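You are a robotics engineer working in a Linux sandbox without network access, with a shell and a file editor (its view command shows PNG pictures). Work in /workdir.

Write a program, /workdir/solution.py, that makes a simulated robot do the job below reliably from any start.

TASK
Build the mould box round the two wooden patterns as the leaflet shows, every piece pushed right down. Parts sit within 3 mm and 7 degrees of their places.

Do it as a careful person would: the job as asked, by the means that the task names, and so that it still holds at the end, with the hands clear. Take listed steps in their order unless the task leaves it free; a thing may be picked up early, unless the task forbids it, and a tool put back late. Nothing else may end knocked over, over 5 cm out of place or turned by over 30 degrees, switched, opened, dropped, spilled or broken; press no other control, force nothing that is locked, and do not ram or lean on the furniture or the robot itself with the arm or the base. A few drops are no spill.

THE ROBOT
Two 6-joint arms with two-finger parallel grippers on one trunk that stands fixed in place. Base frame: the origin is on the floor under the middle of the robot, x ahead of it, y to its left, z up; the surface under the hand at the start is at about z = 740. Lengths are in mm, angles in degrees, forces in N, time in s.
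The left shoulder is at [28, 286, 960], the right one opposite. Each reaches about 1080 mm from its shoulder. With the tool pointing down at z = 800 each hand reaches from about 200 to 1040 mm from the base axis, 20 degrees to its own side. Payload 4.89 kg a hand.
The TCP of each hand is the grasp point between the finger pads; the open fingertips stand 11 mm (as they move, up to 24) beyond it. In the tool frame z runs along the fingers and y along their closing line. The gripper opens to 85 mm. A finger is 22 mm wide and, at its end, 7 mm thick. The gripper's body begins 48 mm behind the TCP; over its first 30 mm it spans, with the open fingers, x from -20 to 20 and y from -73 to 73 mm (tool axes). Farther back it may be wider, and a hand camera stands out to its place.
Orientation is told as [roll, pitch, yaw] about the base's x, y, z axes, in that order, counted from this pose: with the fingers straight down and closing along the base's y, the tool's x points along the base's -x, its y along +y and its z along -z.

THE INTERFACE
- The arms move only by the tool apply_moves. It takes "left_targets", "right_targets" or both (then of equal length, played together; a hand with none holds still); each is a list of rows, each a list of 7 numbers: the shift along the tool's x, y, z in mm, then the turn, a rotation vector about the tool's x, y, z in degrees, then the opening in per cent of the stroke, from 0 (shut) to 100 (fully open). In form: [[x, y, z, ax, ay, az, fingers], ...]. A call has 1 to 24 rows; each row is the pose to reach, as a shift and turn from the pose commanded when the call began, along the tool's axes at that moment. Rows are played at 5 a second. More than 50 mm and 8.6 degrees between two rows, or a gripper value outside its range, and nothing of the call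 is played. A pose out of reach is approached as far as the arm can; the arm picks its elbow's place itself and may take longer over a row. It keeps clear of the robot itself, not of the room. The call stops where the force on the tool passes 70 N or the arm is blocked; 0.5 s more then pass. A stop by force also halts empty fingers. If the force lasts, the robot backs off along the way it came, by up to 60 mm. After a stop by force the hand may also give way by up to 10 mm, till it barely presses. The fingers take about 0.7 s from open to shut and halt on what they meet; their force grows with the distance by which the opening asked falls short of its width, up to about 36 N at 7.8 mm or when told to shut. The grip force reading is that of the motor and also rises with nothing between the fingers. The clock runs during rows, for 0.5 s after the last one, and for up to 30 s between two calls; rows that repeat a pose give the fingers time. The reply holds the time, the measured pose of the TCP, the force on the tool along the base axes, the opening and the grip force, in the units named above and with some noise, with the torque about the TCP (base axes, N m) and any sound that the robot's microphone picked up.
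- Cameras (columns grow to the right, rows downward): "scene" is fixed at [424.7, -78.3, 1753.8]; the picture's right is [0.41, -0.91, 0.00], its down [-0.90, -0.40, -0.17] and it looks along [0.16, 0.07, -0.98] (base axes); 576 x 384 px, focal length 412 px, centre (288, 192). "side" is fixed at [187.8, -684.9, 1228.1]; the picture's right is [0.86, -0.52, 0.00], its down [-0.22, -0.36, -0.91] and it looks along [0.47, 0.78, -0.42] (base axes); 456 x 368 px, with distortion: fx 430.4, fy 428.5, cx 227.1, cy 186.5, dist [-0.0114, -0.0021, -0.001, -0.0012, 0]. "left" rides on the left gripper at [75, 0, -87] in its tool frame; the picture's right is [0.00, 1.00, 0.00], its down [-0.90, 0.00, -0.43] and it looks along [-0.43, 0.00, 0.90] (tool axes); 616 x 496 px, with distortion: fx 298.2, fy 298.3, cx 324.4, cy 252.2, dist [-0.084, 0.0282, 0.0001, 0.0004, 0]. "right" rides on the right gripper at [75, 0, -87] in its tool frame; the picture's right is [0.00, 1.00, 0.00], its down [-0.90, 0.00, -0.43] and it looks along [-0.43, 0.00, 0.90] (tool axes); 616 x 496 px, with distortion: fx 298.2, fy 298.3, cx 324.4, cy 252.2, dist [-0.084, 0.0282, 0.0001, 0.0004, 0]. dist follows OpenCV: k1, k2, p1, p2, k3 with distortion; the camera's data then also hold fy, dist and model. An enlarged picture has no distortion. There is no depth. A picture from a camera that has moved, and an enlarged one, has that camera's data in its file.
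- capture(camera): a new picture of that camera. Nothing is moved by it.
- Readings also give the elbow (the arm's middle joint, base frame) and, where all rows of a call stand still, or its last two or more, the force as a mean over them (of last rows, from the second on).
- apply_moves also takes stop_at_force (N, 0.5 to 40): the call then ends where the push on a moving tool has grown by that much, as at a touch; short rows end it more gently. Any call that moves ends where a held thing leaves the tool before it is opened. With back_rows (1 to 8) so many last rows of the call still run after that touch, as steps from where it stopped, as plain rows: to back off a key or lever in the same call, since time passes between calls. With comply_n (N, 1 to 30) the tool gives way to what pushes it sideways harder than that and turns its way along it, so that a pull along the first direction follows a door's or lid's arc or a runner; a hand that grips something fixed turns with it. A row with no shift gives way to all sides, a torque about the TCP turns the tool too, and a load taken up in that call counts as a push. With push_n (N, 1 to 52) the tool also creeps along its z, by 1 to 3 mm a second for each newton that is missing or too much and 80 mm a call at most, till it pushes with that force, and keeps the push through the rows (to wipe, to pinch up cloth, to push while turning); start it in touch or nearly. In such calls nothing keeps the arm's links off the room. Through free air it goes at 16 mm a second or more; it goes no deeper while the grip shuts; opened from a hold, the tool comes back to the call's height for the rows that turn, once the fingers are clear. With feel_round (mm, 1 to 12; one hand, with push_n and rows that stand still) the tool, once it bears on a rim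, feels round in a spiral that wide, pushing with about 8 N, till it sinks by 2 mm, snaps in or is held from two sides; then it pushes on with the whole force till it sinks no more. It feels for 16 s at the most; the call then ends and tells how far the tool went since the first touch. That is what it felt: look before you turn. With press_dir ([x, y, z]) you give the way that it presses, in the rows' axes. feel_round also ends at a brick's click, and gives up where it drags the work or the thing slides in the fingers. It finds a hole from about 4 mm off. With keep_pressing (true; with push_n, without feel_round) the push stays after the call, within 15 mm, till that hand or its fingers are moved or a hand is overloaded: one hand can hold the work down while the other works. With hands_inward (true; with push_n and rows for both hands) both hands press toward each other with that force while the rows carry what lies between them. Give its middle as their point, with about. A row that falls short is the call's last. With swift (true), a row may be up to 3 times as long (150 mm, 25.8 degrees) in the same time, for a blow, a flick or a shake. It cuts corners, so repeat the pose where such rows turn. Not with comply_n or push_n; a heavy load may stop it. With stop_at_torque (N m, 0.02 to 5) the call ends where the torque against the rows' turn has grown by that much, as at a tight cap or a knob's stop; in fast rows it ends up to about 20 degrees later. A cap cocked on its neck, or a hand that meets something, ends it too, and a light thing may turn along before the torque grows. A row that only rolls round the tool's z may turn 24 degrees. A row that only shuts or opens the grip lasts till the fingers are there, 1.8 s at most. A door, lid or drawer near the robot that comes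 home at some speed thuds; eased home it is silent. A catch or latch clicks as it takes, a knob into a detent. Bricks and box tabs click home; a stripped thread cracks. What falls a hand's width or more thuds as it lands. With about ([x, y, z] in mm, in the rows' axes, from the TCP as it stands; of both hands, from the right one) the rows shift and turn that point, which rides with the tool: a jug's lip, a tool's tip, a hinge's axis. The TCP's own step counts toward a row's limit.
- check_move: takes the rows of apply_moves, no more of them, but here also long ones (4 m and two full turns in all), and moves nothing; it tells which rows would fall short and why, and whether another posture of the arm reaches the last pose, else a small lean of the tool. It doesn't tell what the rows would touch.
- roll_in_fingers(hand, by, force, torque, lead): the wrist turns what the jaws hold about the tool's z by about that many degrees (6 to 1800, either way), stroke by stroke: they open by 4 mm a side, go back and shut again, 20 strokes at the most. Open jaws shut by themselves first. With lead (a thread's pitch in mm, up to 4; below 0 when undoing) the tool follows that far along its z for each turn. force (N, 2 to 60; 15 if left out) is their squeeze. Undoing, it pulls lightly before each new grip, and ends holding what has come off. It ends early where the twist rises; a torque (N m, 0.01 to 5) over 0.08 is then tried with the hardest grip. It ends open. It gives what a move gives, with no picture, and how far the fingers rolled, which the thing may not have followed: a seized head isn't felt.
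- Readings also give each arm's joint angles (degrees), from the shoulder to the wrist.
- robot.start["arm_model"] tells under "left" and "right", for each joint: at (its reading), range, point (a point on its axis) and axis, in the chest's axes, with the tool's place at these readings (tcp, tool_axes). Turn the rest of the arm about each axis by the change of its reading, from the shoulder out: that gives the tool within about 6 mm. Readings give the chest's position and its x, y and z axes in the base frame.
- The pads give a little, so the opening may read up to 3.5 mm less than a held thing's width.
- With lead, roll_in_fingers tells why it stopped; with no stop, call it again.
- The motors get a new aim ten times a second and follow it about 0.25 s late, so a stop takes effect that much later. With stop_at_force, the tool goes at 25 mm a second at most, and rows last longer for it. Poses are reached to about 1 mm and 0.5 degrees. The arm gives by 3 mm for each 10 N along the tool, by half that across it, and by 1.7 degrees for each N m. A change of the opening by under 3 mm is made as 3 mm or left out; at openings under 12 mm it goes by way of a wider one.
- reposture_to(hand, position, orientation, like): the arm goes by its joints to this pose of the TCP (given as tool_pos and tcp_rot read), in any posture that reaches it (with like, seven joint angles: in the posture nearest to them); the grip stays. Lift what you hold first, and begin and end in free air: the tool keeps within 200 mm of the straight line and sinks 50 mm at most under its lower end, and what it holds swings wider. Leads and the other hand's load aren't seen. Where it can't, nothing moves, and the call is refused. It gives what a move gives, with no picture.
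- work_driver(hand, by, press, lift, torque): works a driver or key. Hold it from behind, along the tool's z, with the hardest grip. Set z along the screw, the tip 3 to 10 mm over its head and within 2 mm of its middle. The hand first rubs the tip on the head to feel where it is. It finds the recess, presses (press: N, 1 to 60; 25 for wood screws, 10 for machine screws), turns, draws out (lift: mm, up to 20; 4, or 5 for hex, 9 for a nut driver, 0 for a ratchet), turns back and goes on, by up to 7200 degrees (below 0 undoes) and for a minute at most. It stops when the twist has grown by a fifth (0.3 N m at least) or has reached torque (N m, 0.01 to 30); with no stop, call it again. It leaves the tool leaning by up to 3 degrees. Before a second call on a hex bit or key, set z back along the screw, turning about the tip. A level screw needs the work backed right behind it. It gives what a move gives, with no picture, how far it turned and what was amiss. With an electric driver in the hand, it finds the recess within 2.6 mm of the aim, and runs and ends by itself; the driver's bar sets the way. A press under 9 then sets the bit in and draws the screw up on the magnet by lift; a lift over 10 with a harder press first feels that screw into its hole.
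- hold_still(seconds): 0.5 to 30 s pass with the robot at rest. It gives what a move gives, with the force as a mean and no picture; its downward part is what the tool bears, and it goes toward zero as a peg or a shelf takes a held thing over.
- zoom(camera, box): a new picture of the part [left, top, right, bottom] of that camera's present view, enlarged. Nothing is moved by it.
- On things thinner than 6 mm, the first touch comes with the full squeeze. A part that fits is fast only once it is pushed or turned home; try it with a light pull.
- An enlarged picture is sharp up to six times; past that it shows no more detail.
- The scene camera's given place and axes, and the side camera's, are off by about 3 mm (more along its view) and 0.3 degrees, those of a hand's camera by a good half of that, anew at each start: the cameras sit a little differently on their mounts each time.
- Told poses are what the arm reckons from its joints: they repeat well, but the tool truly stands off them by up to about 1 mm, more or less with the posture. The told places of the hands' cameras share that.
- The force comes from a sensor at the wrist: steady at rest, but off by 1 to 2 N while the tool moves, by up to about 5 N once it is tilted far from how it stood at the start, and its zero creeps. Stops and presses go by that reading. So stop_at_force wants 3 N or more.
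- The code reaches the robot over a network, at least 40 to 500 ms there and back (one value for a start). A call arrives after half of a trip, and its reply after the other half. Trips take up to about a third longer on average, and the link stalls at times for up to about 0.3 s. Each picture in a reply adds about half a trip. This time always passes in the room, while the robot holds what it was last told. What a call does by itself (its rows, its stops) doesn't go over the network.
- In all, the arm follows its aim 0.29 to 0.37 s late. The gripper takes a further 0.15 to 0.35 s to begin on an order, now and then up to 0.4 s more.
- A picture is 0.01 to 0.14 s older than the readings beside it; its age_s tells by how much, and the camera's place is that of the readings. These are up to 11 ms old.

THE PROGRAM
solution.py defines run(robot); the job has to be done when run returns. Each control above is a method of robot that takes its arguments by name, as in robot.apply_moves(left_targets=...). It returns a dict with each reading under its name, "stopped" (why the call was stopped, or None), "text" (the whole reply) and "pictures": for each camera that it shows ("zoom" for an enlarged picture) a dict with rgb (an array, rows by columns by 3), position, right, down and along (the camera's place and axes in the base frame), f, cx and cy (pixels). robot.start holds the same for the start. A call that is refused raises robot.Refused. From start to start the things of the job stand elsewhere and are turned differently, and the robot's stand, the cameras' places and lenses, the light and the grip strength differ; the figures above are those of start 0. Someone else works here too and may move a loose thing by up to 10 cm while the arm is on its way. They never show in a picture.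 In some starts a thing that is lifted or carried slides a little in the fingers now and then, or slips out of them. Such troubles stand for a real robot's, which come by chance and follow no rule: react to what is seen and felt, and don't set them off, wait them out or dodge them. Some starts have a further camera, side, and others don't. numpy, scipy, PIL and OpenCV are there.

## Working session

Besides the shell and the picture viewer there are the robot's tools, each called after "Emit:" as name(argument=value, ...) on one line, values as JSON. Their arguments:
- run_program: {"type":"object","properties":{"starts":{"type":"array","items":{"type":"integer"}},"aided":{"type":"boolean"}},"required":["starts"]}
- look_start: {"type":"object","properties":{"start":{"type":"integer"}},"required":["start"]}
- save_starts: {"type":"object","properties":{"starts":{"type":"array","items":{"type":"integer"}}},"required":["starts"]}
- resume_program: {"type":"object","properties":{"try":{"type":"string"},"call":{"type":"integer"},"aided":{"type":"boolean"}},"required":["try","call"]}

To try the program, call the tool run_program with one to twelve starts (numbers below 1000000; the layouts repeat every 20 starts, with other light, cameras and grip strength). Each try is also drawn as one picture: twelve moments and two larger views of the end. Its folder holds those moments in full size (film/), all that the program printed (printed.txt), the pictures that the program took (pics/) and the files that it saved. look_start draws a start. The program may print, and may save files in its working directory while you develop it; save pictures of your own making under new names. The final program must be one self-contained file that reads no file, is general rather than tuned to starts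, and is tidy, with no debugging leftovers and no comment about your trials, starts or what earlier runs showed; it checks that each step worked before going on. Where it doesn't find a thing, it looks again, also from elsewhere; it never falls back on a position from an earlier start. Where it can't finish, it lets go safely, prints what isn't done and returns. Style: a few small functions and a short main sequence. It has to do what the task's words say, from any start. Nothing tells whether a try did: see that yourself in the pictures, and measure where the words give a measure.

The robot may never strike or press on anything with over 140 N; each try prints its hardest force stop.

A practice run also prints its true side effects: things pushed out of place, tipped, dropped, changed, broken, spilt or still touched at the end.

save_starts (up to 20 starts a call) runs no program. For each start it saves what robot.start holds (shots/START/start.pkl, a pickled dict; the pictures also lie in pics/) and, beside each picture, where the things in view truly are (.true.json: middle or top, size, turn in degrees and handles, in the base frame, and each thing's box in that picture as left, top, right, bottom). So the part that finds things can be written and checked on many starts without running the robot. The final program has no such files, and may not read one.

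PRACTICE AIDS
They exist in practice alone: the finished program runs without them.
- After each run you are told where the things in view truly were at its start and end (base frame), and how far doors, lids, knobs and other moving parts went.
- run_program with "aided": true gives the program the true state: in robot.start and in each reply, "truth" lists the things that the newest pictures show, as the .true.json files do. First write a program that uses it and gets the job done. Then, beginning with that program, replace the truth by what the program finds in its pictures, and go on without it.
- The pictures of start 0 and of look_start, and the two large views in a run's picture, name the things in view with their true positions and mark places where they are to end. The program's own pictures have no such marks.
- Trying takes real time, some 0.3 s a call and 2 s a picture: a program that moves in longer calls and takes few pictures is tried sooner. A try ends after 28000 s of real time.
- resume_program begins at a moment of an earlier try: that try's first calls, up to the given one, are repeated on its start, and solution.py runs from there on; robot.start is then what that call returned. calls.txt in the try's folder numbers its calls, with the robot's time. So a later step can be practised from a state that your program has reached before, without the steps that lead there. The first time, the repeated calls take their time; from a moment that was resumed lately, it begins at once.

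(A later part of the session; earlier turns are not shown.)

```bash
cd /workdir && cat dev/vision.py
```

```text
"""Builds the mould box of the leaflet: patterns, long walls, cross walls, bar, corner locks.

Things are found by their colour and measured by fitting their edges to the pictures. One hand
works while the other hand's camera watches from the side. Lengths are in mm, angles in degrees.
"""
from collections import namedtuple
from copy import copy
from functools import lru_cache, reduce
from itertools import chain, islice, product

import cv2
import numpy as np
from scipy.optimize import differential_evolution
from scipy.spatial import ConvexHull
from scipy.spatial.transform import Rotation

TABLE = 740         # height of the table top
BASE_TOP = 26       # thickness of the base
SLOT = 6.8          # width of all slots and grooves
EDGE_STEP = 2.5     # least change of colour per pixel that counts as an edge


# ---------------------------------------------------------------- poses

def pose(shift=(0, 0, 0), turn=(0, 0, 0)):
    """A 4 x 4 pose from a shift and a rotation vector."""
    matrix = np.eye(4)
    matrix[:3, :3] = Rotation.from_rotvec(turn, degrees=True).as_matrix()
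    matrix[:3, 3] = shift
    return matrix


def flat(x=0, y=0, z=0, yaw=0):
    return pose((x, y, z), (0, 0, yaw))


def shifted(matrix, x=0, y=0, z=0):
    return flat(x, y, z) @ matrix


def heading(matrix):
    return np.degrees(np.arctan2(matrix[1, 0], matrix[0, 0]))


def between(start, end):
    """Shift and rotation vector from one pose to another, in the first one's axes."""
    step = np.linalg.inv(start) @ end
    return np.r_[step[:3, 3], Rotation.from_matrix(step[:3, :3]).as_rotvec(degrees=True)]


def transform(matrix, points):
    return points @ matrix[:3, :3].T + matrix[:3, 3]


def unit(vectors):
    return vectors / (np.linalg.norm(vectors, axis=-1, keepdims=True) + 1e-12)


def dot(a, b):
    return (a * b).sum(-1, keepdims=True)


def grid(*axes):
    return np.array(list(product(*axes)), float)


# ---------------------------------------------------------------- shapes

class Shape:
    """A union of convex solids, with sample points along its edges."""

    def __init__(self, solids, bevel=0.0):
        hulls = [ConvexHull(solid) for solid in solids]
        self.planes = [np.unique(hull.equations.round(6), axis=0) for hull in hulls]
        self.solids, self.corners, self.bevel = solids, np.vstack(solids), bevel
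        self.size = np.ptp(self.corners, axis=0)
        self.middle = self.corners.min(0) + self.size / 2
        samples = np.array([sample for hull in hulls for sample in self.edge_samples(hull)])
        points, first, second = samples.transpose(1, 0, 2)
        bare = [self.distance(points + 0.05 * a - 0.3 * unit(b - dot(a, b) * a)) > 0
                for a, b in ((first, second), (second, first))]
        self.points, self.first, self.second = samples[bare[0] & bare[1]].transpose(1, 0, 2)

    @staticmethod
    def edge_samples(hull):
        """Yields a point on an edge and the normals of its two faces, the upper one first."""
        for face, corner in product(range(len(hull.simplices)), range(3)):
            other = hull.neighbors[face, corner]
            normals = sorted(hull.equations[[face, other], :3], key=lambda normal: -normal[2])
            if face < other and normals[0] @ normals[1] < 0.9999:
                a, b = hull.points[np.delete(hull.simplices[face], corner)]
                length = np.linalg.norm(b - a)
                count = 1 if length < 4.5 else int(1.5 * np.sqrt(length))
                for k in range(count):
                    yield a + (b - a) * (k + 1) / (count + 1), *normals

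    def distance(self, points):
        """How far each point lies outside, at least; below zero inside."""
        return np.min([(points @ p[:, :3].T + p[:, 3]).max(1) for p in self.planes], axis=0)

    def hides(self, points, eye, margin):
        """Which points the shape, grown by margin, hides from the eye."""
        hidden = np.zeros(len(points), bool)
        for planes in self.planes:
            at_eye = planes[:, :3] @ eye + planes[:, 3] - margin
            if at_eye.max() > 0:
                at_point = points @ planes[:, :3].T + planes[:, 3] - margin
                cross = at_point / (at_point - at_eye + 1e-9)
                enter = np.where(at_point > 0, np.where(at_eye > 0, 2, cross), 0).max(1)
                hidden |= enter < np.where(at_eye > 0, cross, 1).min(1)
        return hidden


def comb(length, thickness, height, slots, depth, chamfer, slots_up):
    """The solids of a plate with slots cut in from its top or its foot."""
    sides = (-thickness / 2, thickness / 2)
    stops = [-length / 2, *(x + side * SLOT / 2 for x in slots for side in (-1, 1)), length / 2]
    solids = [grid(span, sides, (0, height - depth)) for span in zip(stops[1:-1:2], stops[2::2])]
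    for span in zip(stops[::2], stops[1::2]):
        tip = [x if abs(x) == length / 2 else x + way * chamfer for x, way in zip(span, (1, -1))]
        solids.append(np.vstack([grid(span, sides, (0, height - chamfer)), grid(tip, sides, [height])]))
    return solids if slots_up else [solid * (1, 1, -1) + (0, 0, height) for solid in solids]


def turned(*profiles, x=0):
    """The solids of a turned thing, from convex runs of (radius, height)."""
    angles = np.radians(np.arange(0, 360, 15))
    return [np.array([(x + r * np.cos(a), r * np.sin(a), z) for r, z in profile for a in angles])
            for profile in profiles]


def base_solids():
    solids = [grid((-110, 110), (-29.6, 29.6), (0, BASE_TOP))]
    for side in (-1, 1):
        groove = (side * 29.6, side * 36.4)
        solids += [grid((-110, 110), (side * 36.4, side * 80), (0, BASE_TOP)),
                   grid((-80.4, 80.4), groove, (0, BASE_TOP - 8)),
                   grid((80.4, 110), groove, (0, BASE_TOP)), grid((-110, -80.4), groove, (0, BASE_TOP)),
                   *turned([(4, BASE_TOP), (4, 34.7), (2.8, 36)], x=30 * side)]
    return solids


def fingertips(gap):
    """How far the fingertips stand beyond the TCP."""
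    return np.sqrt(57 ** 2 - (gap / 2 - 6.2) ** 2) - 33


@lru_cache
def gripper_shape(gap):
    """The hand in its tool frame, with the fingers gap apart."""
    y, tip = gap / 2, fingertips(gap)
    finger = [grid((-11, 11), (y, y + 7), (tip - 38, tip)),
              grid((-7.5, 7.5), (y, y + 14), (tip - 44, tip - 6.5)),
              np.vstack([grid((-14, 14), (y, y + 14), [tip - 38]), grid((-9, 9), [y + 33], [tip - 46]),
                         grid((-20, 20), (6, 66 + y / 5), (-66, -90))])]
    return Shape(finger + [solid * (1, -1, 1) for solid in finger] + [
        grid((-20, 20), (-25, 25), (-48, -90)), grid((-56, 38), (-42, 42), (-72, -150)),
        grid((38, 102), (-18, 18), (-74, -120)), grid((-60, 60), (-60, 60), (-150, -300))])


SHAPES = {
    'base': Shape(base_solids(), 0.2),
    'bottle': Shape(turned([(15, 0), (16, 1), (14.5, 32.5), (12.5, 35.7), (9.5, 38.5)],
                           [(9.5, 38.5), (6.8, 43.5)], [(6.8, 43.5), (6.8, 60)])),
    'skittle': Shape(turned([(13, 0), (16.5, 15.5), (15, 27.5), (8, 38)], [(8, 38), (7.6, 42)],
                            [(7.6, 42), (10.4, 47.5), (10.4, 55), (6, 60)])),
    'long wall': Shape(comb(160, 6, 78, (-60, 0, 60), 35, 1.6, True), 0.5),
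    'cross wall': Shape(comb(100, 6, 70, (-33, 33), 35.5, 1.5, False), 0.5),
    'bar': Shape(comb(150, 16, 22, (-60, 0, 60), 10, 1.2, False), 0.3),
    'lock': Shape([grid((-12, 12), (-12, 12), (12, 22))]
                  + [grid((3.4 * x, 12 * x), (3.4 * y, 12 * y), (0, 12)) for x, y in grid((-1, 1), (-1, 1))], 0.8),
    'long rack': Shape([grid((-60, 60), (-45, 45), (0, 22))]),
    'cross rack': Shape([grid((-70, 70), (-26, 26), (0, 22))]),
    'leaflet': Shape([np.vstack([grid((-210, 210), (-17, 176), [0]), grid((-210, 210), [133], [263])])]),
    'room wall': Shape([grid((-900, 900), (120, 500), (0, 900))]),      # in the leaflet's frame
}

# Colour as logarithms relative to the table's: least and most of brightness, red / green, blue / green.
GREY, WOOD = ((0.15, -0.33, 0.08), (2, -0.07, 0.38)), ((-0.9, -0.16, -0.3), (0.5, -0.02, -0.02))
COLOURS = {
    'base': ((-2.5, -0.25, 0.07), (-0.02, -0.02, 0.3)),
    'bottle': ((0.27, -0.15, -0.1), (1.5, 0.01, 0.09)),
    'skittle': ((-1.5, 0.12, -0.42), (0.1, 0.38, -0.04)),
    'cross wall': ((-2, -2, 0.36), (1, -0.2, 2)),
    'lock': ((-1.2, 0.33, -2), (1, 2, -0.42)),
    'leaflet': ((0.45, -0.33, -0.08), (2, 0.06, 0.38)),
    'long wall': GREY, 'bar': GREY, 'long rack': WOOD, 'cross rack': WOOD,
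}

ON_TABLE = (500, 500, 0.7, 0.1, 0.1, 500)      # slack of a standing thing's shift and turn
NEARBY = [flat(x, y) for x, y in ((0, 0), (4, 4), (4, -4), (-4, 4), (-4, -4))]


class Link:
    """One pose in a chain of poses. Fitting moves it in place, away from its rest."""

    def __init__(self, matrix):
        self.matrix = self.rest = matrix


class Chain:
    """Something that stands at the product of its links."""

    def __init__(self, *links):
        self.links = [link if isinstance(link, Link) else Link(link) for link in links]

    @property
    def pose(self):
        return reduce(np.matmul, [link.matrix for link in self.links])


class Body(Chain):
    def __init__(self, kind, *links, shape=None):
        super().__init__(*links)
        self.kind, self.shape = kind, shape or SHAPES[kind]

    def local(self, points):
        return transform(np.linalg.inv(self.pose), points)

    @property
    def corners(self):
        return transform(self.pose, self.shape.corners)

    @property
    def middle(self):
        return transform(self.pose, self.shape.middle)


def clearance(bodies, others):
    """The least gap between some bodies and others."""
    return min([a.shape.distance(a.local(transform(b.pose, b.shape.points))).min()
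                for a, b in chain(product(bodies, others), product(others, bodies))], default=np.inf)


# ---------------------------------------------------------------- pictures

def camera_pose(picture):
    axes = np.column_stack([picture['right'], picture['down'], picture['along']])
    return pose(picture['position'], Rotation.from_matrix(axes).as_rotvec(degrees=True))


class View(Chain):
    """A picture with its camera. Its first link is the told pose of the camera."""

    def __init__(self, picture, *links, table=None):
        super().__init__(camera_pose(picture), *links)
        self.image = cv2.GaussianBlur(picture['rgb'].astype(np.float32), (0, 0), 0.8) + 2
        self.f, self.centre = picture['f'], np.array([picture['cx'], picture['cy']]) - 0.5
        self.size = np.array(self.image.shape[1::-1])
        self.table = table

    def project(self, points):
        local = transform(np.linalg.inv(self.pose), points)
        return self.centre + self.f * local[..., :2] / np.maximum(local[..., 2:], 1)

    def onto(self, pixels, height):
        """Where the rays through these pixels meet a level plane."""
        rays = np.c_[(pixels - self.centre) / self.f, np.ones(len(pixels))] @ self.pose[:3, :3].T
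        return self.pose[:3, 3] + rays * (height - self.pose[2, 3]) / np.minimum(rays[:, 2:], -1e-3)

    @property
    def pixel(self):
        """The width of a pixel on the table."""
        return np.linalg.norm(self.onto(self.size[None] / 2, TABLE) - self.pose[:3, 3]) / self.f

    def shows(self, pixels):
        return ((pixels > 2) & (pixels < self.size - 3)).all(-1)

    def at(self, image, pixels):
        whole = np.clip(np.rint(pixels), 0, self.size - 1).astype(int)
        return image[whole[..., 1], whole[..., 0]]

    def likeness(self, kind):
        """How well each pixel has this kind's colour, from 0 to 1."""
        red, green, blue = np.log(self.image / self.table).transpose(2, 0, 1)
        colour, (least, most) = np.dstack([green, red - green, blue - green]), COLOURS[kind]
        return np.clip(0.5 + (np.minimum(colour - least, most - colour) / (0.4, 0.06, 0.06)).min(2), 0, 1)

    def cover(self, bodies):
        """The pixels that these bodies take up."""
        covered = np.zeros(self.image.shape[:2], np.uint8)
        for body in bodies:
            eye = np.r_[body.local(self.pose[:3, 3]), 1]
            for solid, planes in zip(body.shape.solids, body.shape.planes):
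                if (planes @ eye).max() > 0:
                    corners = (16 * self.project(transform(body.pose, solid))).astype(np.int32)
                    cv2.fillConvexPoly(covered, cv2.convexHull(corners), 1, shift=4)
        return covered

    def shrunk(self, factor):
        small = copy(self)
        small.image = cv2.resize(self.image, None, fx=1 / factor, fy=1 / factor, interpolation=cv2.INTER_AREA)
        small.f, small.centre = self.f / factor, (self.centre + 0.5) / factor - 0.5
        small.size = np.array(small.image.shape[1::-1])
        return small


# ---------------------------------------------------------------- fitting edges

def outline(view, body, blockers=()):
    """The edge points of a body that a view shows, and the outward direction across each."""
    shape, eye = body.shape, body.local(view.pose[:3, 3])
    first, second, rays = shape.first, shape.second, unit(eye - shape.points)
    faces = np.c_[dot(first, rays), dot(second, rays)]
    rim = faces.prod(1, keepdims=True) < 0
    keep = rim[:, 0] | (faces.min(1) > 0.03) & (dot(first, second)[:, 0] < 0.75)
    across = unit(np.cross(np.cross(first, second), rays))
    across *= np.sign(dot(across, np.where(rim, first + second, second - first)))
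    outward = np.where(rim, across, unit(first + second))
    points = shape.points + shape.bevel * (outward - (first + second) / (1 + dot(first, second)))
    keep[keep] = ~shape.hides(shape.points[keep], eye, -0.02)
    points, across = transform(body.pose, points[keep]), across[keep] @ body.pose[:3, :3].T
    keep = view.shows(view.project(points))
    for other in set(blockers):
        if other is not body and keep.any():
            keep[keep] = ~other.shape.hides(other.local(points[keep]), other.local(view.pose[:3, 3]), 1.0)
    return points[keep], across[keep]


def edge_offsets(view, points, across, reach):
    """How far across each point the picture has its edge, how well that is known, and if it has one."""
    pixels = view.project(points)
    way = view.project(points + across) - pixels
    scale = np.linalg.norm(way, axis=1)
    way, reach = way / scale[:, None], np.maximum(reach * scale, 1.5)[:, None]
    steps = np.arange(-np.ceil(reach.max()) - 2, np.ceil(reach.max()) + 2.1, 0.5)
    line = pixels[:, None] + steps[:, None] * way[:, None]
    strip = [(line + side * way[:, None, ::-1] * (1, -1)).astype(np.float32) for side in (-1.5, 0, 1.5)]
    colours = np.mean([cv2.remap(view.image, part, None, cv2.INTER_CUBIC, borderMode=cv2.BORDER_REPLICATE)
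                       for part in strip], axis=0)
    slope = np.linalg.norm(colours[:, 2:] - colours[:, :-2], axis=2)
    before, here, after, steps = slope[:, :-2], slope[:, 1:-1], slope[:, 2:], steps[2:-2]
    peaks = (here >= before) & (here > after) & (here > EDGE_STEP) & (abs(steps) <= reach)
    best = np.arange(len(points)), np.argmax(peaks * np.sqrt(here) * np.exp(-(steps / reach) ** 2), axis=1)
    bend = np.minimum(before[best] - 2 * here[best] + after[best], -1e-6)
    offsets = steps[best[1]] + 0.25 * (before[best] - after[best]) / bend
    return offsets / scale, np.hypot(0.15, 0.35 / scale), peaks[best]


def leverage(points, across, thing, free):
    """How the points move across their edges with each free link of a body or view."""
    effect, frame = np.zeros((len(points), len(free), 6)), np.eye(4)
    for link in thing.links:
        frame = frame @ link.matrix
        if link in free:
            way = across @ frame[:3, :3]
            arm = transform(np.linalg.inv(frame), points)
            effect[:, list(free).index(link)] = np.c_[way, np.radians(np.cross(arm, way))]
    return effect.reshape(len(points), 6 * len(free))


def fit(views, bodies, free, reaches, blockers=()):
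    """Moves the free links, each within its six slacks, till the bodies' edges lie on those seen."""
    stiffness = 1 / np.maximum(np.concatenate(list(free.values())), 1e-3) ** 2
    for reach in reaches:
        moved = np.concatenate([between(link.rest, link.matrix) for link in free])
        rows = [np.zeros((0, 2 + len(moved)))]
        for view, body in product(views, bodies):
            points, across = outline(view, body, [*bodies, *blockers])
            if len(points):
                offsets, noise, found = edge_offsets(view, points, across, reach)
                effect = leverage(points, across, body, free) - leverage(points, across, view, free)
                rows.append(np.c_[offsets, noise, effect][found])
        rows = np.vstack(rows)
        offsets, noise, effect, step = rows[:, 0], rows[:, 1], rows[:, 2:], 0 * moved
        for _ in range(8):
            weights = (1 + ((offsets - effect @ step) / np.maximum(reach / 3, 1.5 * noise)) ** 2) ** -2 / noise ** 2
            step = np.linalg.solve(effect.T @ (effect * weights[:, None]) + np.diag(stiffness),
                                   effect.T @ (weights * offsets) - stiffness * moved)
        for link, change in zip(free, step.reshape(-1, 6)):
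            link.matrix = link.matrix @ pose(change[:3], change[3:])


def borne(views, bodies, blockers):
    """For each edge point of the bodies, whether the pictures have an edge there."""
    marks = []
    for view, body in product(views, bodies):
        points, across = outline(view, body, [*bodies, *blockers])
        if len(points):
            offsets, noise, found = edge_offsets(view, points, across, 1.0)
            marks += list(found & (abs(offsets) < 3 * noise))
    return np.array(marks)


def support(views, bodies, blockers):
    """The share of the bodies' edge points that the pictures bear out."""
    marks = borne(views, bodies, blockers)
    return marks.sum() / max(len(marks), 12)


def best_fit(fits):
    """Of pairs of a support and a fit: the first that is beyond doubt, or else the best."""
    best = -1, None
    for share, result in fits:
        if share > best[0]:
            best = share, result
        if share > 0.85:
            break
    return best


def settle(views, bodies, link, slack, starts, blockers, reaches=(5, 4, 3, 2, 1)):
    """Fits one link from several starts and keeps the best fit. Gives its support."""
    def fitted(start):
        link.matrix = start
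        fit(views, bodies, {link: slack}, reaches, blockers)
        return support(views, bodies, blockers), link.matrix

    share, link.matrix = best_fit(map(fitted, link.matrix @ starts))
    return share


# ---------------------------------------------------------------- finding things in pictures

def grown(mask, pixels):
    return cv2.dilate(mask, cv2.getStructuringElement(cv2.MORPH_ELLIPSE, (2 * pixels + 1,) * 2))


def match(view, likeness, box, body, pixel):
    """Slides a body's silhouette so that one pixel of it covers the box. Gives how much better the
    colour suits inside than round it at the best place, and where that pixel is then."""
    inside = view.cover([body])
    ring, inside = grown(inside, 2) - inside, inside * (1 + 3 * grown(1 - inside, 3))
    if not ring.any():
        return 0, pixel
    x, y, w, h = cv2.boundingRect(ring)
    stencil = (inside / inside.sum() - ring / ring.sum())[y:y + h, x:x + w].astype(np.float32)
    padded = cv2.copyMakeBorder(likeness, h, h, w, w, cv2.BORDER_REPLICATE)
    u, v = box[:2] + (w, h) - (pixel - (x, y)).clip(0, (w, h))
    ratings = cv2.matchTemplate(padded[v:v + box[3] + h - 1, u:u + box[2] + w - 1], stencil, cv2.TM_CCORR)
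    _, best, _, place = cv2.minMaxLoc(ratings)
    return best, box[:2] + place


def patches(view, kind, known):
    """A coarse copy of a view, its likeness to a kind apart from the known things, and the boxes round its patches."""
    size = SHAPES[kind].size
    small = view.shrunk(max(1, round(max(size[0] / 90, 0.8) / view.pixel)))
    alike = [body for body in known if body.kind in ('hand', 'leaflet') or COLOURS[body.kind] == COLOURS[kind]]
    likeness = (small.likeness(kind) * (1 - grown(small.cover(alike), 1))).astype(np.float32)
    mask = cv2.morphologyEx((likeness > 0.4).astype(np.uint8), cv2.MORPH_OPEN, np.ones((2, 2)))
    places = small.onto(np.argwhere(mask)[:, ::-1], TABLE)
    mask[mask > 0] = (abs(places[:, :2] - (590, 0)) < (400, 600)).all(1)
    return small, likeness, [np.array(cv2.boundingRect(patch))
                             for patch in cv2.findContours(grown(mask, 2), cv2.RETR_EXTERNAL, cv2.CHAIN_APPROX_NONE)[0]
                             if cv2.contourArea(patch) * small.pixel ** 2 > size[0] * max(size[1], 20) / 4]


def spots(view, kind, known, near):
    """The places where a view shows a kind's colour, the nearest to a point first."""
    small, _, boxes = patches(view, kind, known)
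    places = [small.onto(box[None, :2] + box[2:] / 2, TABLE + 40)[0] for box in boxes]
    return sorted(places, key=lambda place: np.linalg.norm(place - near))


def footing(kind):
    """The height at which a thing stands: walls stand in racks."""
    return TABLE + 6 if 'wall' in kind else TABLE


def search(view, likeness, box, kind):
    """The place in a box of pixels and the turn at which a standing thing suits best: the rating and the body."""
    pixel, foot = box[:2] + box[2:] // 2, footing(kind)
    level = TABLE + min(SHAPES[kind].middle[2], 35)
    yaws = {'leaflet': range(-135, -45, 2), 'lock': range(0, 90, 6), 'bottle': [0], 'skittle': [0]}
    for _ in range(3):
        place = view.onto(pixel[None], level)[0, :2]
        hits = [(*match(view, likeness, box, Body(kind, flat(*place, foot, yaw)), pixel), yaw)
                for yaw in yaws.get(kind, range(0, 180, 3))]
        (rating, pixel, yaw), last = max(hits, key=lambda hit: hit[0]), pixel
        if abs(pixel - last).max() < 4:
            break
    return rating, Body(kind, flat(*view.onto(pixel[None], level)[0, :2], foot, yaw))


def find(view, kind, known):
    """Yields what may be standing things of a kind in a view, besides the known ones, the likeliest first."""
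    small, likeness, boxes = patches(view, kind, known)
    for rating, body in sorted((search(small, likeness, box, kind) for box in boxes), key=lambda hit: -hit[0]):
        if rating > 0.3:
            settle([view], [body], body.links[0], ON_TABLE, NEARBY, known, small.pixel * np.array([3, 2, 1.5, 1, 0.7]))
            yield body


def guess(views, kind, known, place, seed):
    """The pose near a place, any way up, in which a thing best fills its colour's patches in several views."""
    corners, gains = SHAPES[kind].corners - SHAPES[kind].middle, {}
    for view in views:
        small, likeness, _ = patches(view, kind, known)
        gains[small] = likeness - (1 - likeness) * (1 - small.cover([body for body in known if body.kind != 'base']))

    def loss(values):
        points = transform(pose(values[:3], values[3:]), corners)
        total = max(0, TABLE - points[:, 2].min()) ** 2
        for small, gain in gains.items():
            hull = cv2.convexHull((16 * small.project(points)).astype(np.int32))
            total -= gain[cv2.fillConvexPoly(np.zeros(gain.shape, np.uint8), hull, 1, shift=4) > 0].sum()
        return total

    bounds = [*zip(place[:2] - 45, place[:2] + 45), (TABLE, TABLE + 140), *[(-180, 180)] * 3]
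    values = differential_evolution(loss, bounds, seed=seed, maxiter=80, polish=False).x
    return pose(values[:3], values[3:]) @ pose(-SHAPES[kind].middle)


def refine(views, kind, rough, known):
    """Fits a thing from a rough pose and from the turns of it that look much alike. Gives support and body."""
    shape, bodies = SHAPES[kind], []
    for turn in Rotation.create_group('O'):
        if abs(abs(turn.apply(shape.size)) - shape.size).max() < 7:
            place = flat(*transform(rough, shape.middle))
            way = rough @ pose(shape.middle, turn.as_rotvec(degrees=True)) @ pose(-shape.middle)
            bodies.append(Body(kind, place, np.linalg.inv(place) @ way))
            fit(views, bodies[-1:], {bodies[-1].links[0]: (10,) * 6}, (5, 4, 3, 2, 1.5, 1), known)
    best = max(bodies, key=lambda body: (borne(views, [body], known) - 0.6).sum())
    possible = best.corners[:, 2].min() > TABLE - 6 and clearance([best], known) > -6
    return possible * support(views, [best], known), best


def find_fallen(views, kind, known, near):
    """The thing of a kind, any way up, that several views show nearest to a point, or None."""
    standing = list(find(views[0], kind, known))
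    for place in spots(views[0], kind, known, near):
        roughs = chain((body.pose for body in standing if np.linalg.norm(body.middle - place) < 70),
                       (guess(views, kind, known, place, seed) for seed in range(4)))
        share, body = best_fit(refine(views, kind, rough, known) for rough in roughs)
        if share > 0.6:
            return body
    return None


def table_colour(picture):
    view = View(picture)
    pixels = view.project(grid(range(350, 800, 15), range(-450, 450, 15), [TABLE]))
    return np.median(view.at(view.image, pixels[view.shows(pixels)]), axis=0)
```

```bash
cd /workdir && sed -n 1,330p dev/main.py
```

```text
# ---------------------------------------------------------------- the robot

DOWN = pose(turn=(0, 180, 0))       # the tool with its fingers straight down


class Trouble(Exception):
    """A step did not work."""


def backed(tool, distance):
    return tool @ flat(z=-distance)


class Camera:
    def __init__(self, robot, name):
        picture = robot.start['pictures'][name]
        self.robot, self.name, self.error = robot, name, Link(np.eye(4))
        self.whole = View(picture, table=table_colour(picture))

    def look(self, point=None, width=None):
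        """A view so wide about a point, or else of all that the camera sees."""
        middle = half = self.whole.size / 2
        if width:
            depth = transform(np.linalg.inv(self.whole.pose), point)[2]
            half = half * np.clip(width / depth * self.whole.f / self.whole.size[0], 1 / 6, 1)
            middle = self.whole.project(point).clip(half, self.whole.size - half)
        reply = self.robot.zoom(camera=self.name, box=np.r_[middle - half, middle + half].tolist())
        return View(reply['pictures']['zoom'], self.error, table=self.whole.table)


class Arm:
    def __init__(self, robot, side):
        self.robot, self.side, self.sign = robot, side, 1 if side == 'left' else -1
        self.tool, self.camera = Link(None), Camera(robot, side)
        self.note(robot.start)
        self.camera.whole.links = [self.tool, Link(np.linalg.inv(self.tool.matrix) @ self.camera.whole.pose)]
        self.aim, self.opening, self.held, self.width = self.tool.matrix, 100, None, 0

    def note(self, reply):
        position, angles, self.force, self.gap = (
            reply[f'{self.side}_{name}'] for name in ('tool_pos', 'tcp_rot', 'wrist_force', 'finger_gap'))
        self.tool.matrix = pose(position, Rotation.from_euler('xyz', angles, True).as_rotvec(True)) @ DOWN

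    @property
    def upright(self):
        """Whether the held part is held by its top."""
        return self.held.links[1].matrix[2, 2] < -0.6

    def bodies(self, tool=None, gap=None):
        """The hand and what it holds, as they are or with the tool at another pose."""
        hand = Body('hand', self.tool if tool is None else tool, shape=gripper_shape(round(gap or self.gap)))
        if not self.held:
            return [hand]
        return [hand, self.held if tool is None else Body(self.held.kind, tool, self.held.links[1])]

    def lifted(self, tool, floor):
        """A pose raised till the hand and what it holds are above a height."""
        return shifted(tool, z=max(0, floor - min(body.corners[:, 2].min() for body in self.bodies(tool))))

    def coordinates(self, tool):
        """The tool's position, its lean about x and y, and its twist from the middle of the wrist's range."""
        lean = unit(np.cross(tool[:3, 2], (0, 0, 1))) * np.degrees(np.arccos(min(1, -tool[2, 2])))
        twist = heading(pose(turn=-lean) @ tool @ DOWN) + 25 * self.sign
        return np.r_[tool[:3, 3], lean[:2], (twist + 180) % 360 - 180]

    def route(self, *goals, stride=None):
        """The poses from the present aim through the goals, a row apart."""
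        stops, stride = [self.coordinates(tool) for tool in (self.aim, *goals)], stride or (25 if self.held else 45)
        poses = []
        for a, b in zip(stops, stops[1:]):
            count = int(max(np.linalg.norm(b[:3] - a[:3]) / stride, np.linalg.norm(b[3:] - a[3:]) / 7)) + 1
            poses += [pose(row[:3], (*row[3:5], 0)) @ flat(yaw=row[5] - 25 * self.sign) @ DOWN
                      for row in np.linspace(a, b, count + 1)[1:]]
        return poses

    def rows(self, poses):
        return {f'{self.side}_targets': [[*between(self.aim, tool).tolist(), self.opening] for tool in poses]}

    def reaches(self, *goals):
        poses = self.route(*goals, stride=200)
        return 'every row is in reach' in self.robot.check_move(**self.rows(poses[::-len(poses) // 24][::-1]))['text']

    def play(self, poses, **ways):
        """Goes through the poses. Tells whether it came to their end."""
        for first in range(0, len(poses), 24):
            reply = self.robot.apply_moves(**self.rows(poses[first:first + 24]), **ways)
            self.note(reply)
            self.aim = self.tool.matrix if reply['stopped'] else poses[first:first + 24][-1]
            if reply['stopped']:
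                return False
        if np.linalg.norm(self.force) < 3:      # in free air, the readings show how far the aim has drifted
            self.aim = self.aim @ pose(*between(self.aim, self.tool.matrix).reshape(2, 3) / 2)
        return True

    def move(self, *goals, **ways):
        """Goes through free air to the last goal."""
        for stops in (goals, goals[-1:]):
            if not self.play(self.route(*stops) + [goals[-1]], **ways):
                self.check_hold()
                raise Trouble(f'the {self.side} hand was stopped on its way')
            if np.linalg.norm(between(goals[-1], self.tool.matrix)) < 2.5:
                return
            self.aim = self.tool.matrix
        raise Trouble(f'the {self.side} hand fell short')

    def push(self, distance, force):
        """Goes straight down so far, or till it bears with that force."""
        self.play(self.route(shifted(self.aim, z=-distance), stride=3), stop_at_force=force)

    def set_gap(self, gap):
        self.opening = min(100, gap / 0.85)
        self.play([self.aim] * 2)

    def check_hold(self):
        if self.held and abs(self.gap - self.width) > 3:
            kind, self.held = self.held.kind, None
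            raise Trouble(f'the {kind} is not in the fingers')

    def let_go(self):
        self.held = None
        self.set_gap(self.gap + 6.5)
        self.move(backed(self.aim, 45), stop_at_force=20)


# ---------------------------------------------------------------- the job

# How far the fingertips reach down over a part, its width between them, the turn after which it is
# the same again, and how far it goes down into its seat. Then, for a part on its side: the places
# in it for the fingertips, their turn, and the width between them.
ROUND = 30
Part = namedtuple('Part', 'grip width turn lead side_places side_turn side_width')
PARTS = {'bottle': Part(15, 13.5, ROUND, 10, [(0, -9, 14)], 90, 31.5),
         'skittle': Part(15, 20.8, ROUND, 10, [(0, -9, 16)], 90, 33),
         'long wall': Part(25, 6, 180, 8, grid((36, -36, 68, -68), [-2], [39]), 0, 78),
         'cross wall': Part(16.5, 6, 180, 70, grid((34, -34), [-2], [35]), 0, 70),
         'bar': Part(10, 16, 180, 10, grid((34, -34, 60, -60), [-5.5], [11]), 0, 22),
         'lock': Part(8.5, 24, 90, 12, [(0, -8, -1)], 90, 24)}

# A way to hold a part: the tool's pose in the part's frame, the part's in the tool's, and the width held.
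Grip = namedtuple('Grip', 'tool hold width')

# The leaflet's steps: each part with its seat in the base's frame.
STEPS = [('bottle', flat(-30, 0, 26, 90)), ('skittle', flat(30, 0, 26, 90)),
         *[('long wall', flat(0, y, 18)) for y in (33, -33)],
         *[('cross wall', flat(x, 0, 26, 90)) for x in (0, -60, 60)],
         ('bar', flat(0, 0, 86)),
         *[('lock', flat(x, y, 84, 90)) for x, y in grid((-60, 60), (33, -33))]]

# How far things may be off in shift and turn: a hand's camera, a seated part, a held part, any part.
CAMERA_SLACK, SEAT_SLACK = (1.2, 1.2, 2, 0.2, 0.2, 0.2), (0.3, 0.3, 0.3, 0.3, 0.1, 0.2)
HOLD_SLACK, LOOSE = (20, 0.4, 20, 0.3, 20, 0.3), (5, 5, 5, 2, 2, 2)

LOW, HIGH = TABLE + 140, TABLE + 300        # heights that clear the box, and the leaflet


class Bench:
    """The robot, and what it knows of the things on the table."""

    def __init__(self, robot):
        self.arms, self.scene = [Arm(robot, 'left'), Arm(robot, 'right')], Camera(robot, 'scene')
        self.leaflet, self.backdrop, self.box = [], [], []      # the box is the base and the parts on it
        self.source, self.troubles = None, []

    @property
    def known(self):
        return self.leaflet + self.box + [body for arm in self.arms for body in arm.bodies()]

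    def other(self, arm):
        return self.arms[arm is self.arms[0]]


def travel(bench, arm, goal):
    """Takes a hand to a pose, over the things on the table and, if need be, over the leaflet."""
    for floor in (LOW, HIGH):
        way = arm.lifted(arm.aim, floor), arm.lifted(goal, floor)
        if bench.leaflet and clearance(bench.leaflet, [b for tool in arm.route(*way) for b in arm.bodies(tool)]) > 15:
            break
    arm.move(*way)
    if way[1][2, 3] > goal[2, 3]:
        arm.move(goal, stop_at_force=10)


def ranked(bench, arm, tools, gaps=None, others=()):
    """Yields the numbers of the poses that a hand can take: first those clear, upright and little twisted."""
    costs = {}
    for number, tool in enumerate(tools):
        (*lean, twist), bodies = arm.coordinates(tool)[3:], arm.bodies(tool, gaps and gaps[number])
        if abs(twist) < 140 and bodies[0].corners[:, 2].min() > TABLE - 1 and clearance(bodies, bench.backdrop) > 5:
            room = clearance(bodies[:1], others)
            if room > -1:
                costs[number] = round(abs(twist) / 50 + np.hypot(*lean) / 3 - min(room, 8), 1)
    for number in sorted(costs, key=costs.get):
        if arm.reaches(arm.lifted(tools[number], LOW), tools[number]):
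            yield number


def visit(bench, arm, tools):
    """Takes a hand to the first of these poses that it can reach. Tells whether there was one."""
    for tool in tools:
        if clearance(arm.bodies(tool), bench.backdrop) > 15 and arm.reaches(tool):
            travel(bench, arm, tool)
            return True
    return False


def park(bench, *arms):
    for arm in arms or bench.arms:
        goal = flat(450, 600 * arm.sign, HIGH + 30) @ DOWN
        if np.linalg.norm(between(arm.aim, goal)) > 5:
            arm.move(arm.lifted(arm.aim, LOW))
            arm.opening = 0 if arm.held else 100
            travel(bench, arm, goal)


def look_down(bench, place, height):
    """Brings a hand's camera over a place. Gives that arm, or None if neither reaches there."""
    park(bench)
    tools = [flat(*place[:2], height, yaw) @ flat(x) @ DOWN for x, yaw in product((-20, 40, -80), (0, 45, -45))]
    arms = sorted(bench.arms, key=lambda arm: -arm.sign * place[1])
    return next((arm for arm in arms if not arm.held and visit(bench, arm, tools)), None)


def post_watcher(bench, watcher, seat):
    """Sets a hand's camera to watch a seat from its own side, askew to the box's walls."""
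    base, liked = bench.box[0].pose, (75, 35)[len(bench.troubles) % 2]
    yaws = sorted(-watcher.sign * np.arange(25, 100, 5),
                  key=lambda yaw: abs((yaw - heading(base)) % 90 - 45) + abs(abs(yaw) - liked) / 4)
    tools = [flat(*(base @ seat)[:3, 3], yaw) @ pose(turn=(0, -20, 0)) @ flat(-163, 0, 320) @ DOWN for yaw in yaws]
    watcher.opening = 100
    if not visit(bench, watcher, tools):
        raise Trouble('there is no place to watch from')


# ---------------------------------------------------------------- finding and measuring

def overviews(bench):
    """Yields views of the table: the scene camera's, then the hands' from several places."""
    park(bench)
    yield bench.scene.look()
    for place in grid((420, 680), (300, -300, 0)):
        arm = look_down(bench, place, HIGH + 80)
        if arm:
            yield arm.camera.look()


def find_clear(views, kind, known):
    """The first standing thing of a kind that one of the views shows clearly, or None."""
    return next((body for view in views for body in islice(find(view, kind, known), 3)
                 if support([view], [body], known) > 0.6), None)


def survey(bench):
    """Finds the leaflet, which the hands must keep off, and the base."""
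    leaflet = find_clear(overviews(bench), 'leaflet', [])
    if not leaflet:
        raise Trouble('the leaflet was not found')
    bench.leaflet, bench.backdrop = [leaflet], [leaflet, Body('room wall', leaflet.pose)]
    base = find_clear(overviews(bench), 'base', bench.leaflet)
    if not base:
        raise Trouble('the base was not found')
    bench.box = [Body('base', flat(*base.pose[:2, 3], TABLE, heading(base.pose) % 180 - 180))]


def track_box(bench, views):
    """Sets the box where one of the views shows it, also if it was moved."""
    link, last = bench.box[0].links[0], bench.box[0].pose
    for view in views:
        for guess in chain([last], (body.pose for body in find(view, 'base', bench.leaflet))):
            link.matrix = guess @ flat(yaw=180 * (guess[:3, 0] @ last[:3, 0] < 0))
            if settle([view], bench.box, link, ON_TABLE, NEARBY, bench.known) > 0.5:
                return
        link.matrix = last
    raise Trouble('the box is not to be seen')


def candidates(bench, view, kind):
    """Loose parts of a kind that stand wholly in a view, with their support, the clearest first."""
    known = bench.known
    bodies = [body for body in islice(find(view, kind, known), 5)
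              if view.shows(view.project(body.corners)).all() and clearance([body], bench.box + bench.backdrop) > -4]
    return sorted(((support([view], [body], known), body) for body in bodies), key=lambda pair: -pair[0])


def locate(bench, kind):
    """Finds a standing part and makes sure of it from close by. Gives the arm over it, the part and the view."""
    for overview in overviews(bench):
        for _, hint in candidates(bench, overview, kind):
            arm = look_down(bench, hint.middle, LOW + 70)
            view = arm and arm.camera.look(hint.middle, 330)
            for share, part in candidates(bench, view, kind) if view else ():
                if share > 0.65:
                    return arm, part, view
    raise Trouble(f'no {kind} was found')


def views_round(bench, arm, place):
    """Views of a place from where a hand is, and from either side of that."""
    start, views = arm.aim, [arm.camera.look(place, 360)]
    for y in (-90, 90):
        if visit(bench, arm, [shifted(start, x, y) for x in (70, 0, -70)]):
            views.append(arm.camera.look(place, 360))
    return views


def locate_fallen(bench, kind):
    """Finds a part that may lie any way up, on the box first. Gives the arm over it, the part and a view."""
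    middle, fixed = bench.box[0].middle, bench.leaflet + bench.box
    elsewhere = (place for overview in overviews(bench) for place in spots(overview, kind, bench.known, middle)
                 if np.linalg.norm(place - middle) > 100)
    for place in chain([middle], elsewhere):
        arm = look_down(bench, place, LOW + 120)
        views = views_round(bench, arm, place) if arm else []
        if place is middle:
            track_box(bench, views[::-1])
        part = len(views) > 1 and find_fallen(views, kind, fixed, middle)
        if part:
            return arm, part, views[-1]
    raise Trouble(f'no {kind} was found')


def neighbours(bench, view, part):
    """What else a view shows near a part."""
    found = []
    for kind in [kind for kind, _ in STEPS[len(bench.box):]] + ['long rack', 'cross rack']:
        found += filter(None, [find_clear([view], kind, [*bench.known, part, *found])])
    return found
```

```bash
cd /workdir && sed -n 330,700p dev/main.py
```

```text
def measure(bench, arm, part, seat, slack):
    """Measures the box and a part in both hands' pictures. Gives how far the part is from its seat."""
    base, known = bench.box[0], [*bench.known, part]
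    ends = (base.pose @ seat)[:3, 3], part.middle
    own, side = views = [hand.camera.look(np.mean(ends, axis=0), 220 + 1.3 * (ends[1] - ends[0])[2])
                         for hand in (arm, bench.other(arm))]
    track_box(bench, [side])
    settle([own], bench.box, arm.camera.error, 3 * np.array(CAMERA_SLACK), NEARBY, known)
    free = {base.links[0]: ON_TABLE, **{view.links[1]: CAMERA_SLACK for view in views},
            **{body.links[1]: SEAT_SLACK for body in bench.box[1:]}}
    fit(views, bench.box, free, (2, 1), known)
    top, sunk = part.shape.size[2], max(0, (base.pose @ seat - part.pose)[2, 3])
    slides = [pose((0, 0, top + sunk + z), (0, pitch, 0)) @ flat(z=-top)
              for pitch, z in product((0, 8, -8, 16, -16), (0, -6, 6, -12, -18))]
    if settle(views, [part], part.links[1], slack, slides, known) < 0.55:
        raise Trouble(f'the {part.kind} is not where it should be')
    fit(views, [*bench.box, part], {**free, part.links[1]: slack}, (1.5, 1, 0.7, 0.5), known)
    offsets = part.corners - transform(base.pose @ seat, part.shape.corners)
    return max(abs(offsets[:, 2]).max(), np.linalg.norm(offsets.mean(0)))


# ---------------------------------------------------------------- handling

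def grips(part):
    """The ways to hold a part from above: by its top or, as it lies, by a flank, an end or its foot."""
    form, (length, thickness, height) = PARTS[part.kind], part.shape.size
    faces = [(flat(z=height - form.grip), form.width)]
    for (x, y, z), yaw in product(form.side_places, (0, 180)):
        faces += [(pose((x, y, z), (-90, 0, 0)) @ flat(yaw=form.side_turn + yaw), form.side_width),
                  (pose((x, 0, form.grip), (180, 0, 0)) @ flat(yaw=yaw), thickness)]
    if 'wall' in part.kind:
        faces += [(pose((length / 2 - 16, 0, 25), (0, 90, 0)) @ flat(yaw=yaw), thickness) for yaw in (0, 180)]
    tools = [(face @ pose(turn=(0, lean, 0)) @ flat(z=fingertips(width)) @ DOWN, width)
             for (face, width), lean in product(faces, (0, 12, -12, 24, -24))]
    roll = np.degrees(np.arctan2(-part.pose[2, 0], part.pose[2, 1])) if form.turn == ROUND else 0
    ways = [Grip(flat(yaw=roll + yaw) @ tool, np.linalg.inv(tool), width)
            for (tool, width), yaw in product(tools, range(0, 360, form.turn))]
    return [grip for grip in ways if (part.pose @ grip.tool)[2, 2] < -0.5]


def confirm(arm, part, others):
    """Takes a last look at a part from close by. Gives its pose."""
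    view, link = arm.camera.look(part.middle, part.shape.size[0] + 120), part.links[0]
    link.rest = link.matrix
    if settle([view], [part], link, (20, 20, 2, 0.2, 0.2, 2), NEARBY, others, (3, 2, 1.5, 1, 0.7)) < 0.5:
        raise Trouble(f'the {part.kind} is no longer there')
    if abs(part.pose[2, 3] - footing(part.kind)) < 5 and part.pose[2, 2] > 0.995:
        return flat(*part.middle[:2], footing(part.kind), heading(part.pose))
    return part.pose


def take(bench, arm, part, ways, others):
    """Closes a hand on a part in the best of these ways. Gives the part's pose."""
    gaps = [min(85, grip.width + 12) for grip in ways]
    number = next(ranked(bench, arm, [part.pose @ grip.tool for grip in ways], gaps, others), None)
    if number is None:
        raise Trouble(f'the {part.kind} is out of reach')
    grip, arm.opening = ways[number], gaps[number] / 0.85
    growth = fingertips(grip.width) - fingertips(gaps[number])      # the fingers reach farther as they shut
    travel(bench, arm, backed(part.pose @ grip.tool, 50))
    place = confirm(arm, part, others)
    arm.move(backed(place @ grip.tool, 28), stop_at_force=8)
    touched = not arm.play(arm.route(backed(place @ grip.tool, -growth)), stop_at_force=8)
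    if between(arm.aim, place @ grip.tool)[2] > 2:
        raise Trouble(f'the fingers met something by the {part.kind}')
    arm.move(backed(arm.aim, growth + touched))
    arm.set_gap(0)
    arm.held, arm.width = Body(part.kind, arm.tool, grip.hold), grip.width
    arm.check_hold()
    return place


def pick(bench, kind):
    """Takes hold of a loose part of this kind. Gives the arm that holds it."""
    arm, part, view = (locate_fallen if kind in bench.troubles else locate)(bench, kind)
    bench.source = take(bench, arm, part, grips(part), bench.box + neighbours(bench, view, part))
    return arm


def hand_over(bench, giver):
    """Shows a part that was taken up lying to the other hand, which takes it by its top. Gives that arm."""
    taker, kind, hold = bench.other(giver), giver.held.kind, giver.held.links[1].matrix
    ways = [grip for grip in grips(Body(kind, np.eye(4)))
            if clearance(taker.bodies(hold @ grip.tool, grip.width + 12), giver.bodies(np.eye(4))[:1]) > 2]
    offers = []
    for grip, yaw in product(ways, (0, 30, -30, 60, -60)):
        axis = (hold @ grip.tool)[:3, 2]
        turn = Rotation.align_vectors([(0, giver.sign, 0), (0, 0, -1)], unit(axis + [(0, 0, -1), (1e-3, 0, 1)]))[0]
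        tool = flat(430, 0, LOW + 40, yaw) @ pose(turn=turn.as_rotvec(degrees=True))
        offers.append((shifted(giver.lifted(tool, LOW), z=20), grip))
    for number in ranked(bench, giver, [tool for tool, _ in offers]):
        tool, grip = offers[number]
        if any(True for _ in ranked(bench, taker, [tool @ hold @ grip.tool], [grip.width + 12])):
            travel(bench, giver, tool)
            travel(bench, taker, backed(giver.held.pose @ grip.tool, 110))
            take(bench, taker, Body(kind, giver.held.pose), [grip], giver.bodies()[:1])
            giver.let_go()
            park(bench, giver)
            return taker
    raise Trouble(f'the {kind} cannot be turned upright')


def home(bench, arm, seat, above=0):
    """The tool's pose at which the held part is so far above its seat."""
    return shifted(bench.box[0].pose @ seat @ np.linalg.inv(arm.held.links[1].matrix), z=above)


def turned_seats(arm, seat):
    """The poses of a seat that are the same for the held part and leave room for the fingers."""
    return [seat @ flat(yaw=yaw) for yaw in range(0, 360, ROUND if PARTS[arm.held.kind].turn == ROUND else 180)]


def nearest_seat(bench, arm, seat):
    """The turn of a seat that is nearest to the held part, and the part's shift and turn from it."""
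    return min(((way, between(bench.box[0].pose @ way, arm.held.pose)) for way in turned_seats(arm, seat)),
               key=lambda pair: np.linalg.norm(pair[1]))


def carry(bench, arm, seat):
    """Brings the held part to just above its seat, unless it stands in it. Gives the arm that then holds it."""
    lead, off = PARTS[arm.held.kind].lead, nearest_seat(bench, arm, seat)[1]
    if (abs(off) < (8, 8, lead + 3, 15, 15, 15)).all():
        post_watcher(bench, bench.other(arm), seat)
        return arm
    arm.move(shifted(arm.aim, z=20), stop_at_force=25)
    arm.move(arm.lifted(arm.aim, LOW))
    arm.check_hold()
    if not arm.upright:
        arm = hand_over(bench, arm)
    seats = turned_seats(arm, seat)
    number = next(ranked(bench, arm, [home(bench, arm, way) for way in seats]), None)
    if number is None:
        raise Trouble(f'the seat of the {arm.held.kind} is out of reach')
    travel(bench, arm, arm.lifted(home(bench, arm, seats[number], lead + 30), LOW))
    post_watcher(bench, bench.other(arm), seat)
    arm.check_hold()
    measure(bench, arm, arm.held, seat, HOLD_SLACK)
    travel(bench, arm, home(bench, arm, seats[number], lead + 5))
    return arm


def insert(arm, goal, force):
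    """Lowers the held part into its seat, feeling for the opening if it meets the rim, and pushes it home."""
    def height():
        return arm.tool.matrix[2, 3] - goal[2, 3]

    rim = min(PARTS[arm.held.kind].lead, 35) - 2.5      # cross walls catch half way down
    arm.play(arm.route(shifted(goal, z=height() - 1)), stop_at_force=20)
    for _ in range(3):
        arm.push(height() + 4, 12)
        arm.check_hold()
        if height() < rim:
            return arm.push(height() + force / 2, force)
        arm.play([arm.aim], push_n=25, feel_round=3, press_dir=(-arm.aim[2, :3]).tolist())
    raise Trouble(f'the {arm.held.kind} does not go in')


def push_home(bench, arm, seat):
    """Seats the held part, lets go of it, and checks that it stays."""
    kind, seat = arm.held.kind, nearest_seat(bench, arm, seat)[0]
    measure(bench, arm, arm.held, seat, HOLD_SLACK)
    for force in (28, 34, 40):
        insert(arm, home(bench, arm, seat), force)
        arm.check_hold()
        if measure(bench, arm, arm.held, seat, HOLD_SLACK) < 1.3:
            break
    arm.let_go()
    part = Body(kind, bench.box[0].links[0], seat)
    if measure(bench, arm, part, seat, LOOSE) > 2.5:
        raise Trouble(f'the {kind} is not right down')
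    bench.box.append(part)


def put_back(bench, arm):
    """Sets the held part down where it was taken from."""
    hold, source = arm.held.links[1].matrix, bench.source
    if arm.upright and source[2, 2] < 0.5:
        source = flat(*source[:3, 3])
    tools = [source @ flat(yaw=yaw) @ np.linalg.inv(hold) for yaw in range(0, 360, PARTS[arm.held.kind].turn)]
    goal = min(tools, key=lambda tool: np.linalg.norm(arm.coordinates(tool)[3:]))
    travel(bench, arm, shifted(goal, z=40))
    arm.push(45, 8)
    arm.let_go()


def withdraw(bench, keep_hold):
    """Takes the hands away after a step that did not work."""
    for arm in sorted(bench.arms, key=lambda arm: bool(arm.held)):
        if arm.held and abs(arm.gap - arm.width) <= 3:
            arm.move(arm.lifted(arm.aim, LOW), stop_at_force=35)
            if not keep_hold:
                put_back(bench, arm)
        elif arm.opening < 100:
            arm.let_go()
        park(bench, arm)


def add(bench, kind, seat):
    """One step of the leaflet, begun again if something goes wrong."""
    for attempt in range(6):
        try:
            if attempt:
                withdraw(bench, keep_hold=attempt % 2)
                track_box(bench, overviews(bench))
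            arm = next((arm for arm in bench.arms if arm.held), None) or pick(bench, kind)
            return push_home(bench, carry(bench, arm, seat), seat)
        except Trouble as trouble:
            print(f'Trying again, as {trouble}.')
            bench.troubles.append(kind)
    raise Trouble(f'the {kind} could not be put in')


def run(robot):
    bench = Bench(robot)
    try:
        survey(bench)
        for kind, seat in STEPS:
            add(bench, kind, seat)
    except (Trouble, robot.Refused) as trouble:
        print(f'Stopped, as {trouble}. Not built in:', ', '.join(kind for kind, _ in STEPS[len(bench.box[1:]):]))
    try:
        withdraw(bench, keep_hold=False)
    except (Trouble, robot.Refused) as trouble:
        print(f'The hands are not clear, as {trouble}.')
```

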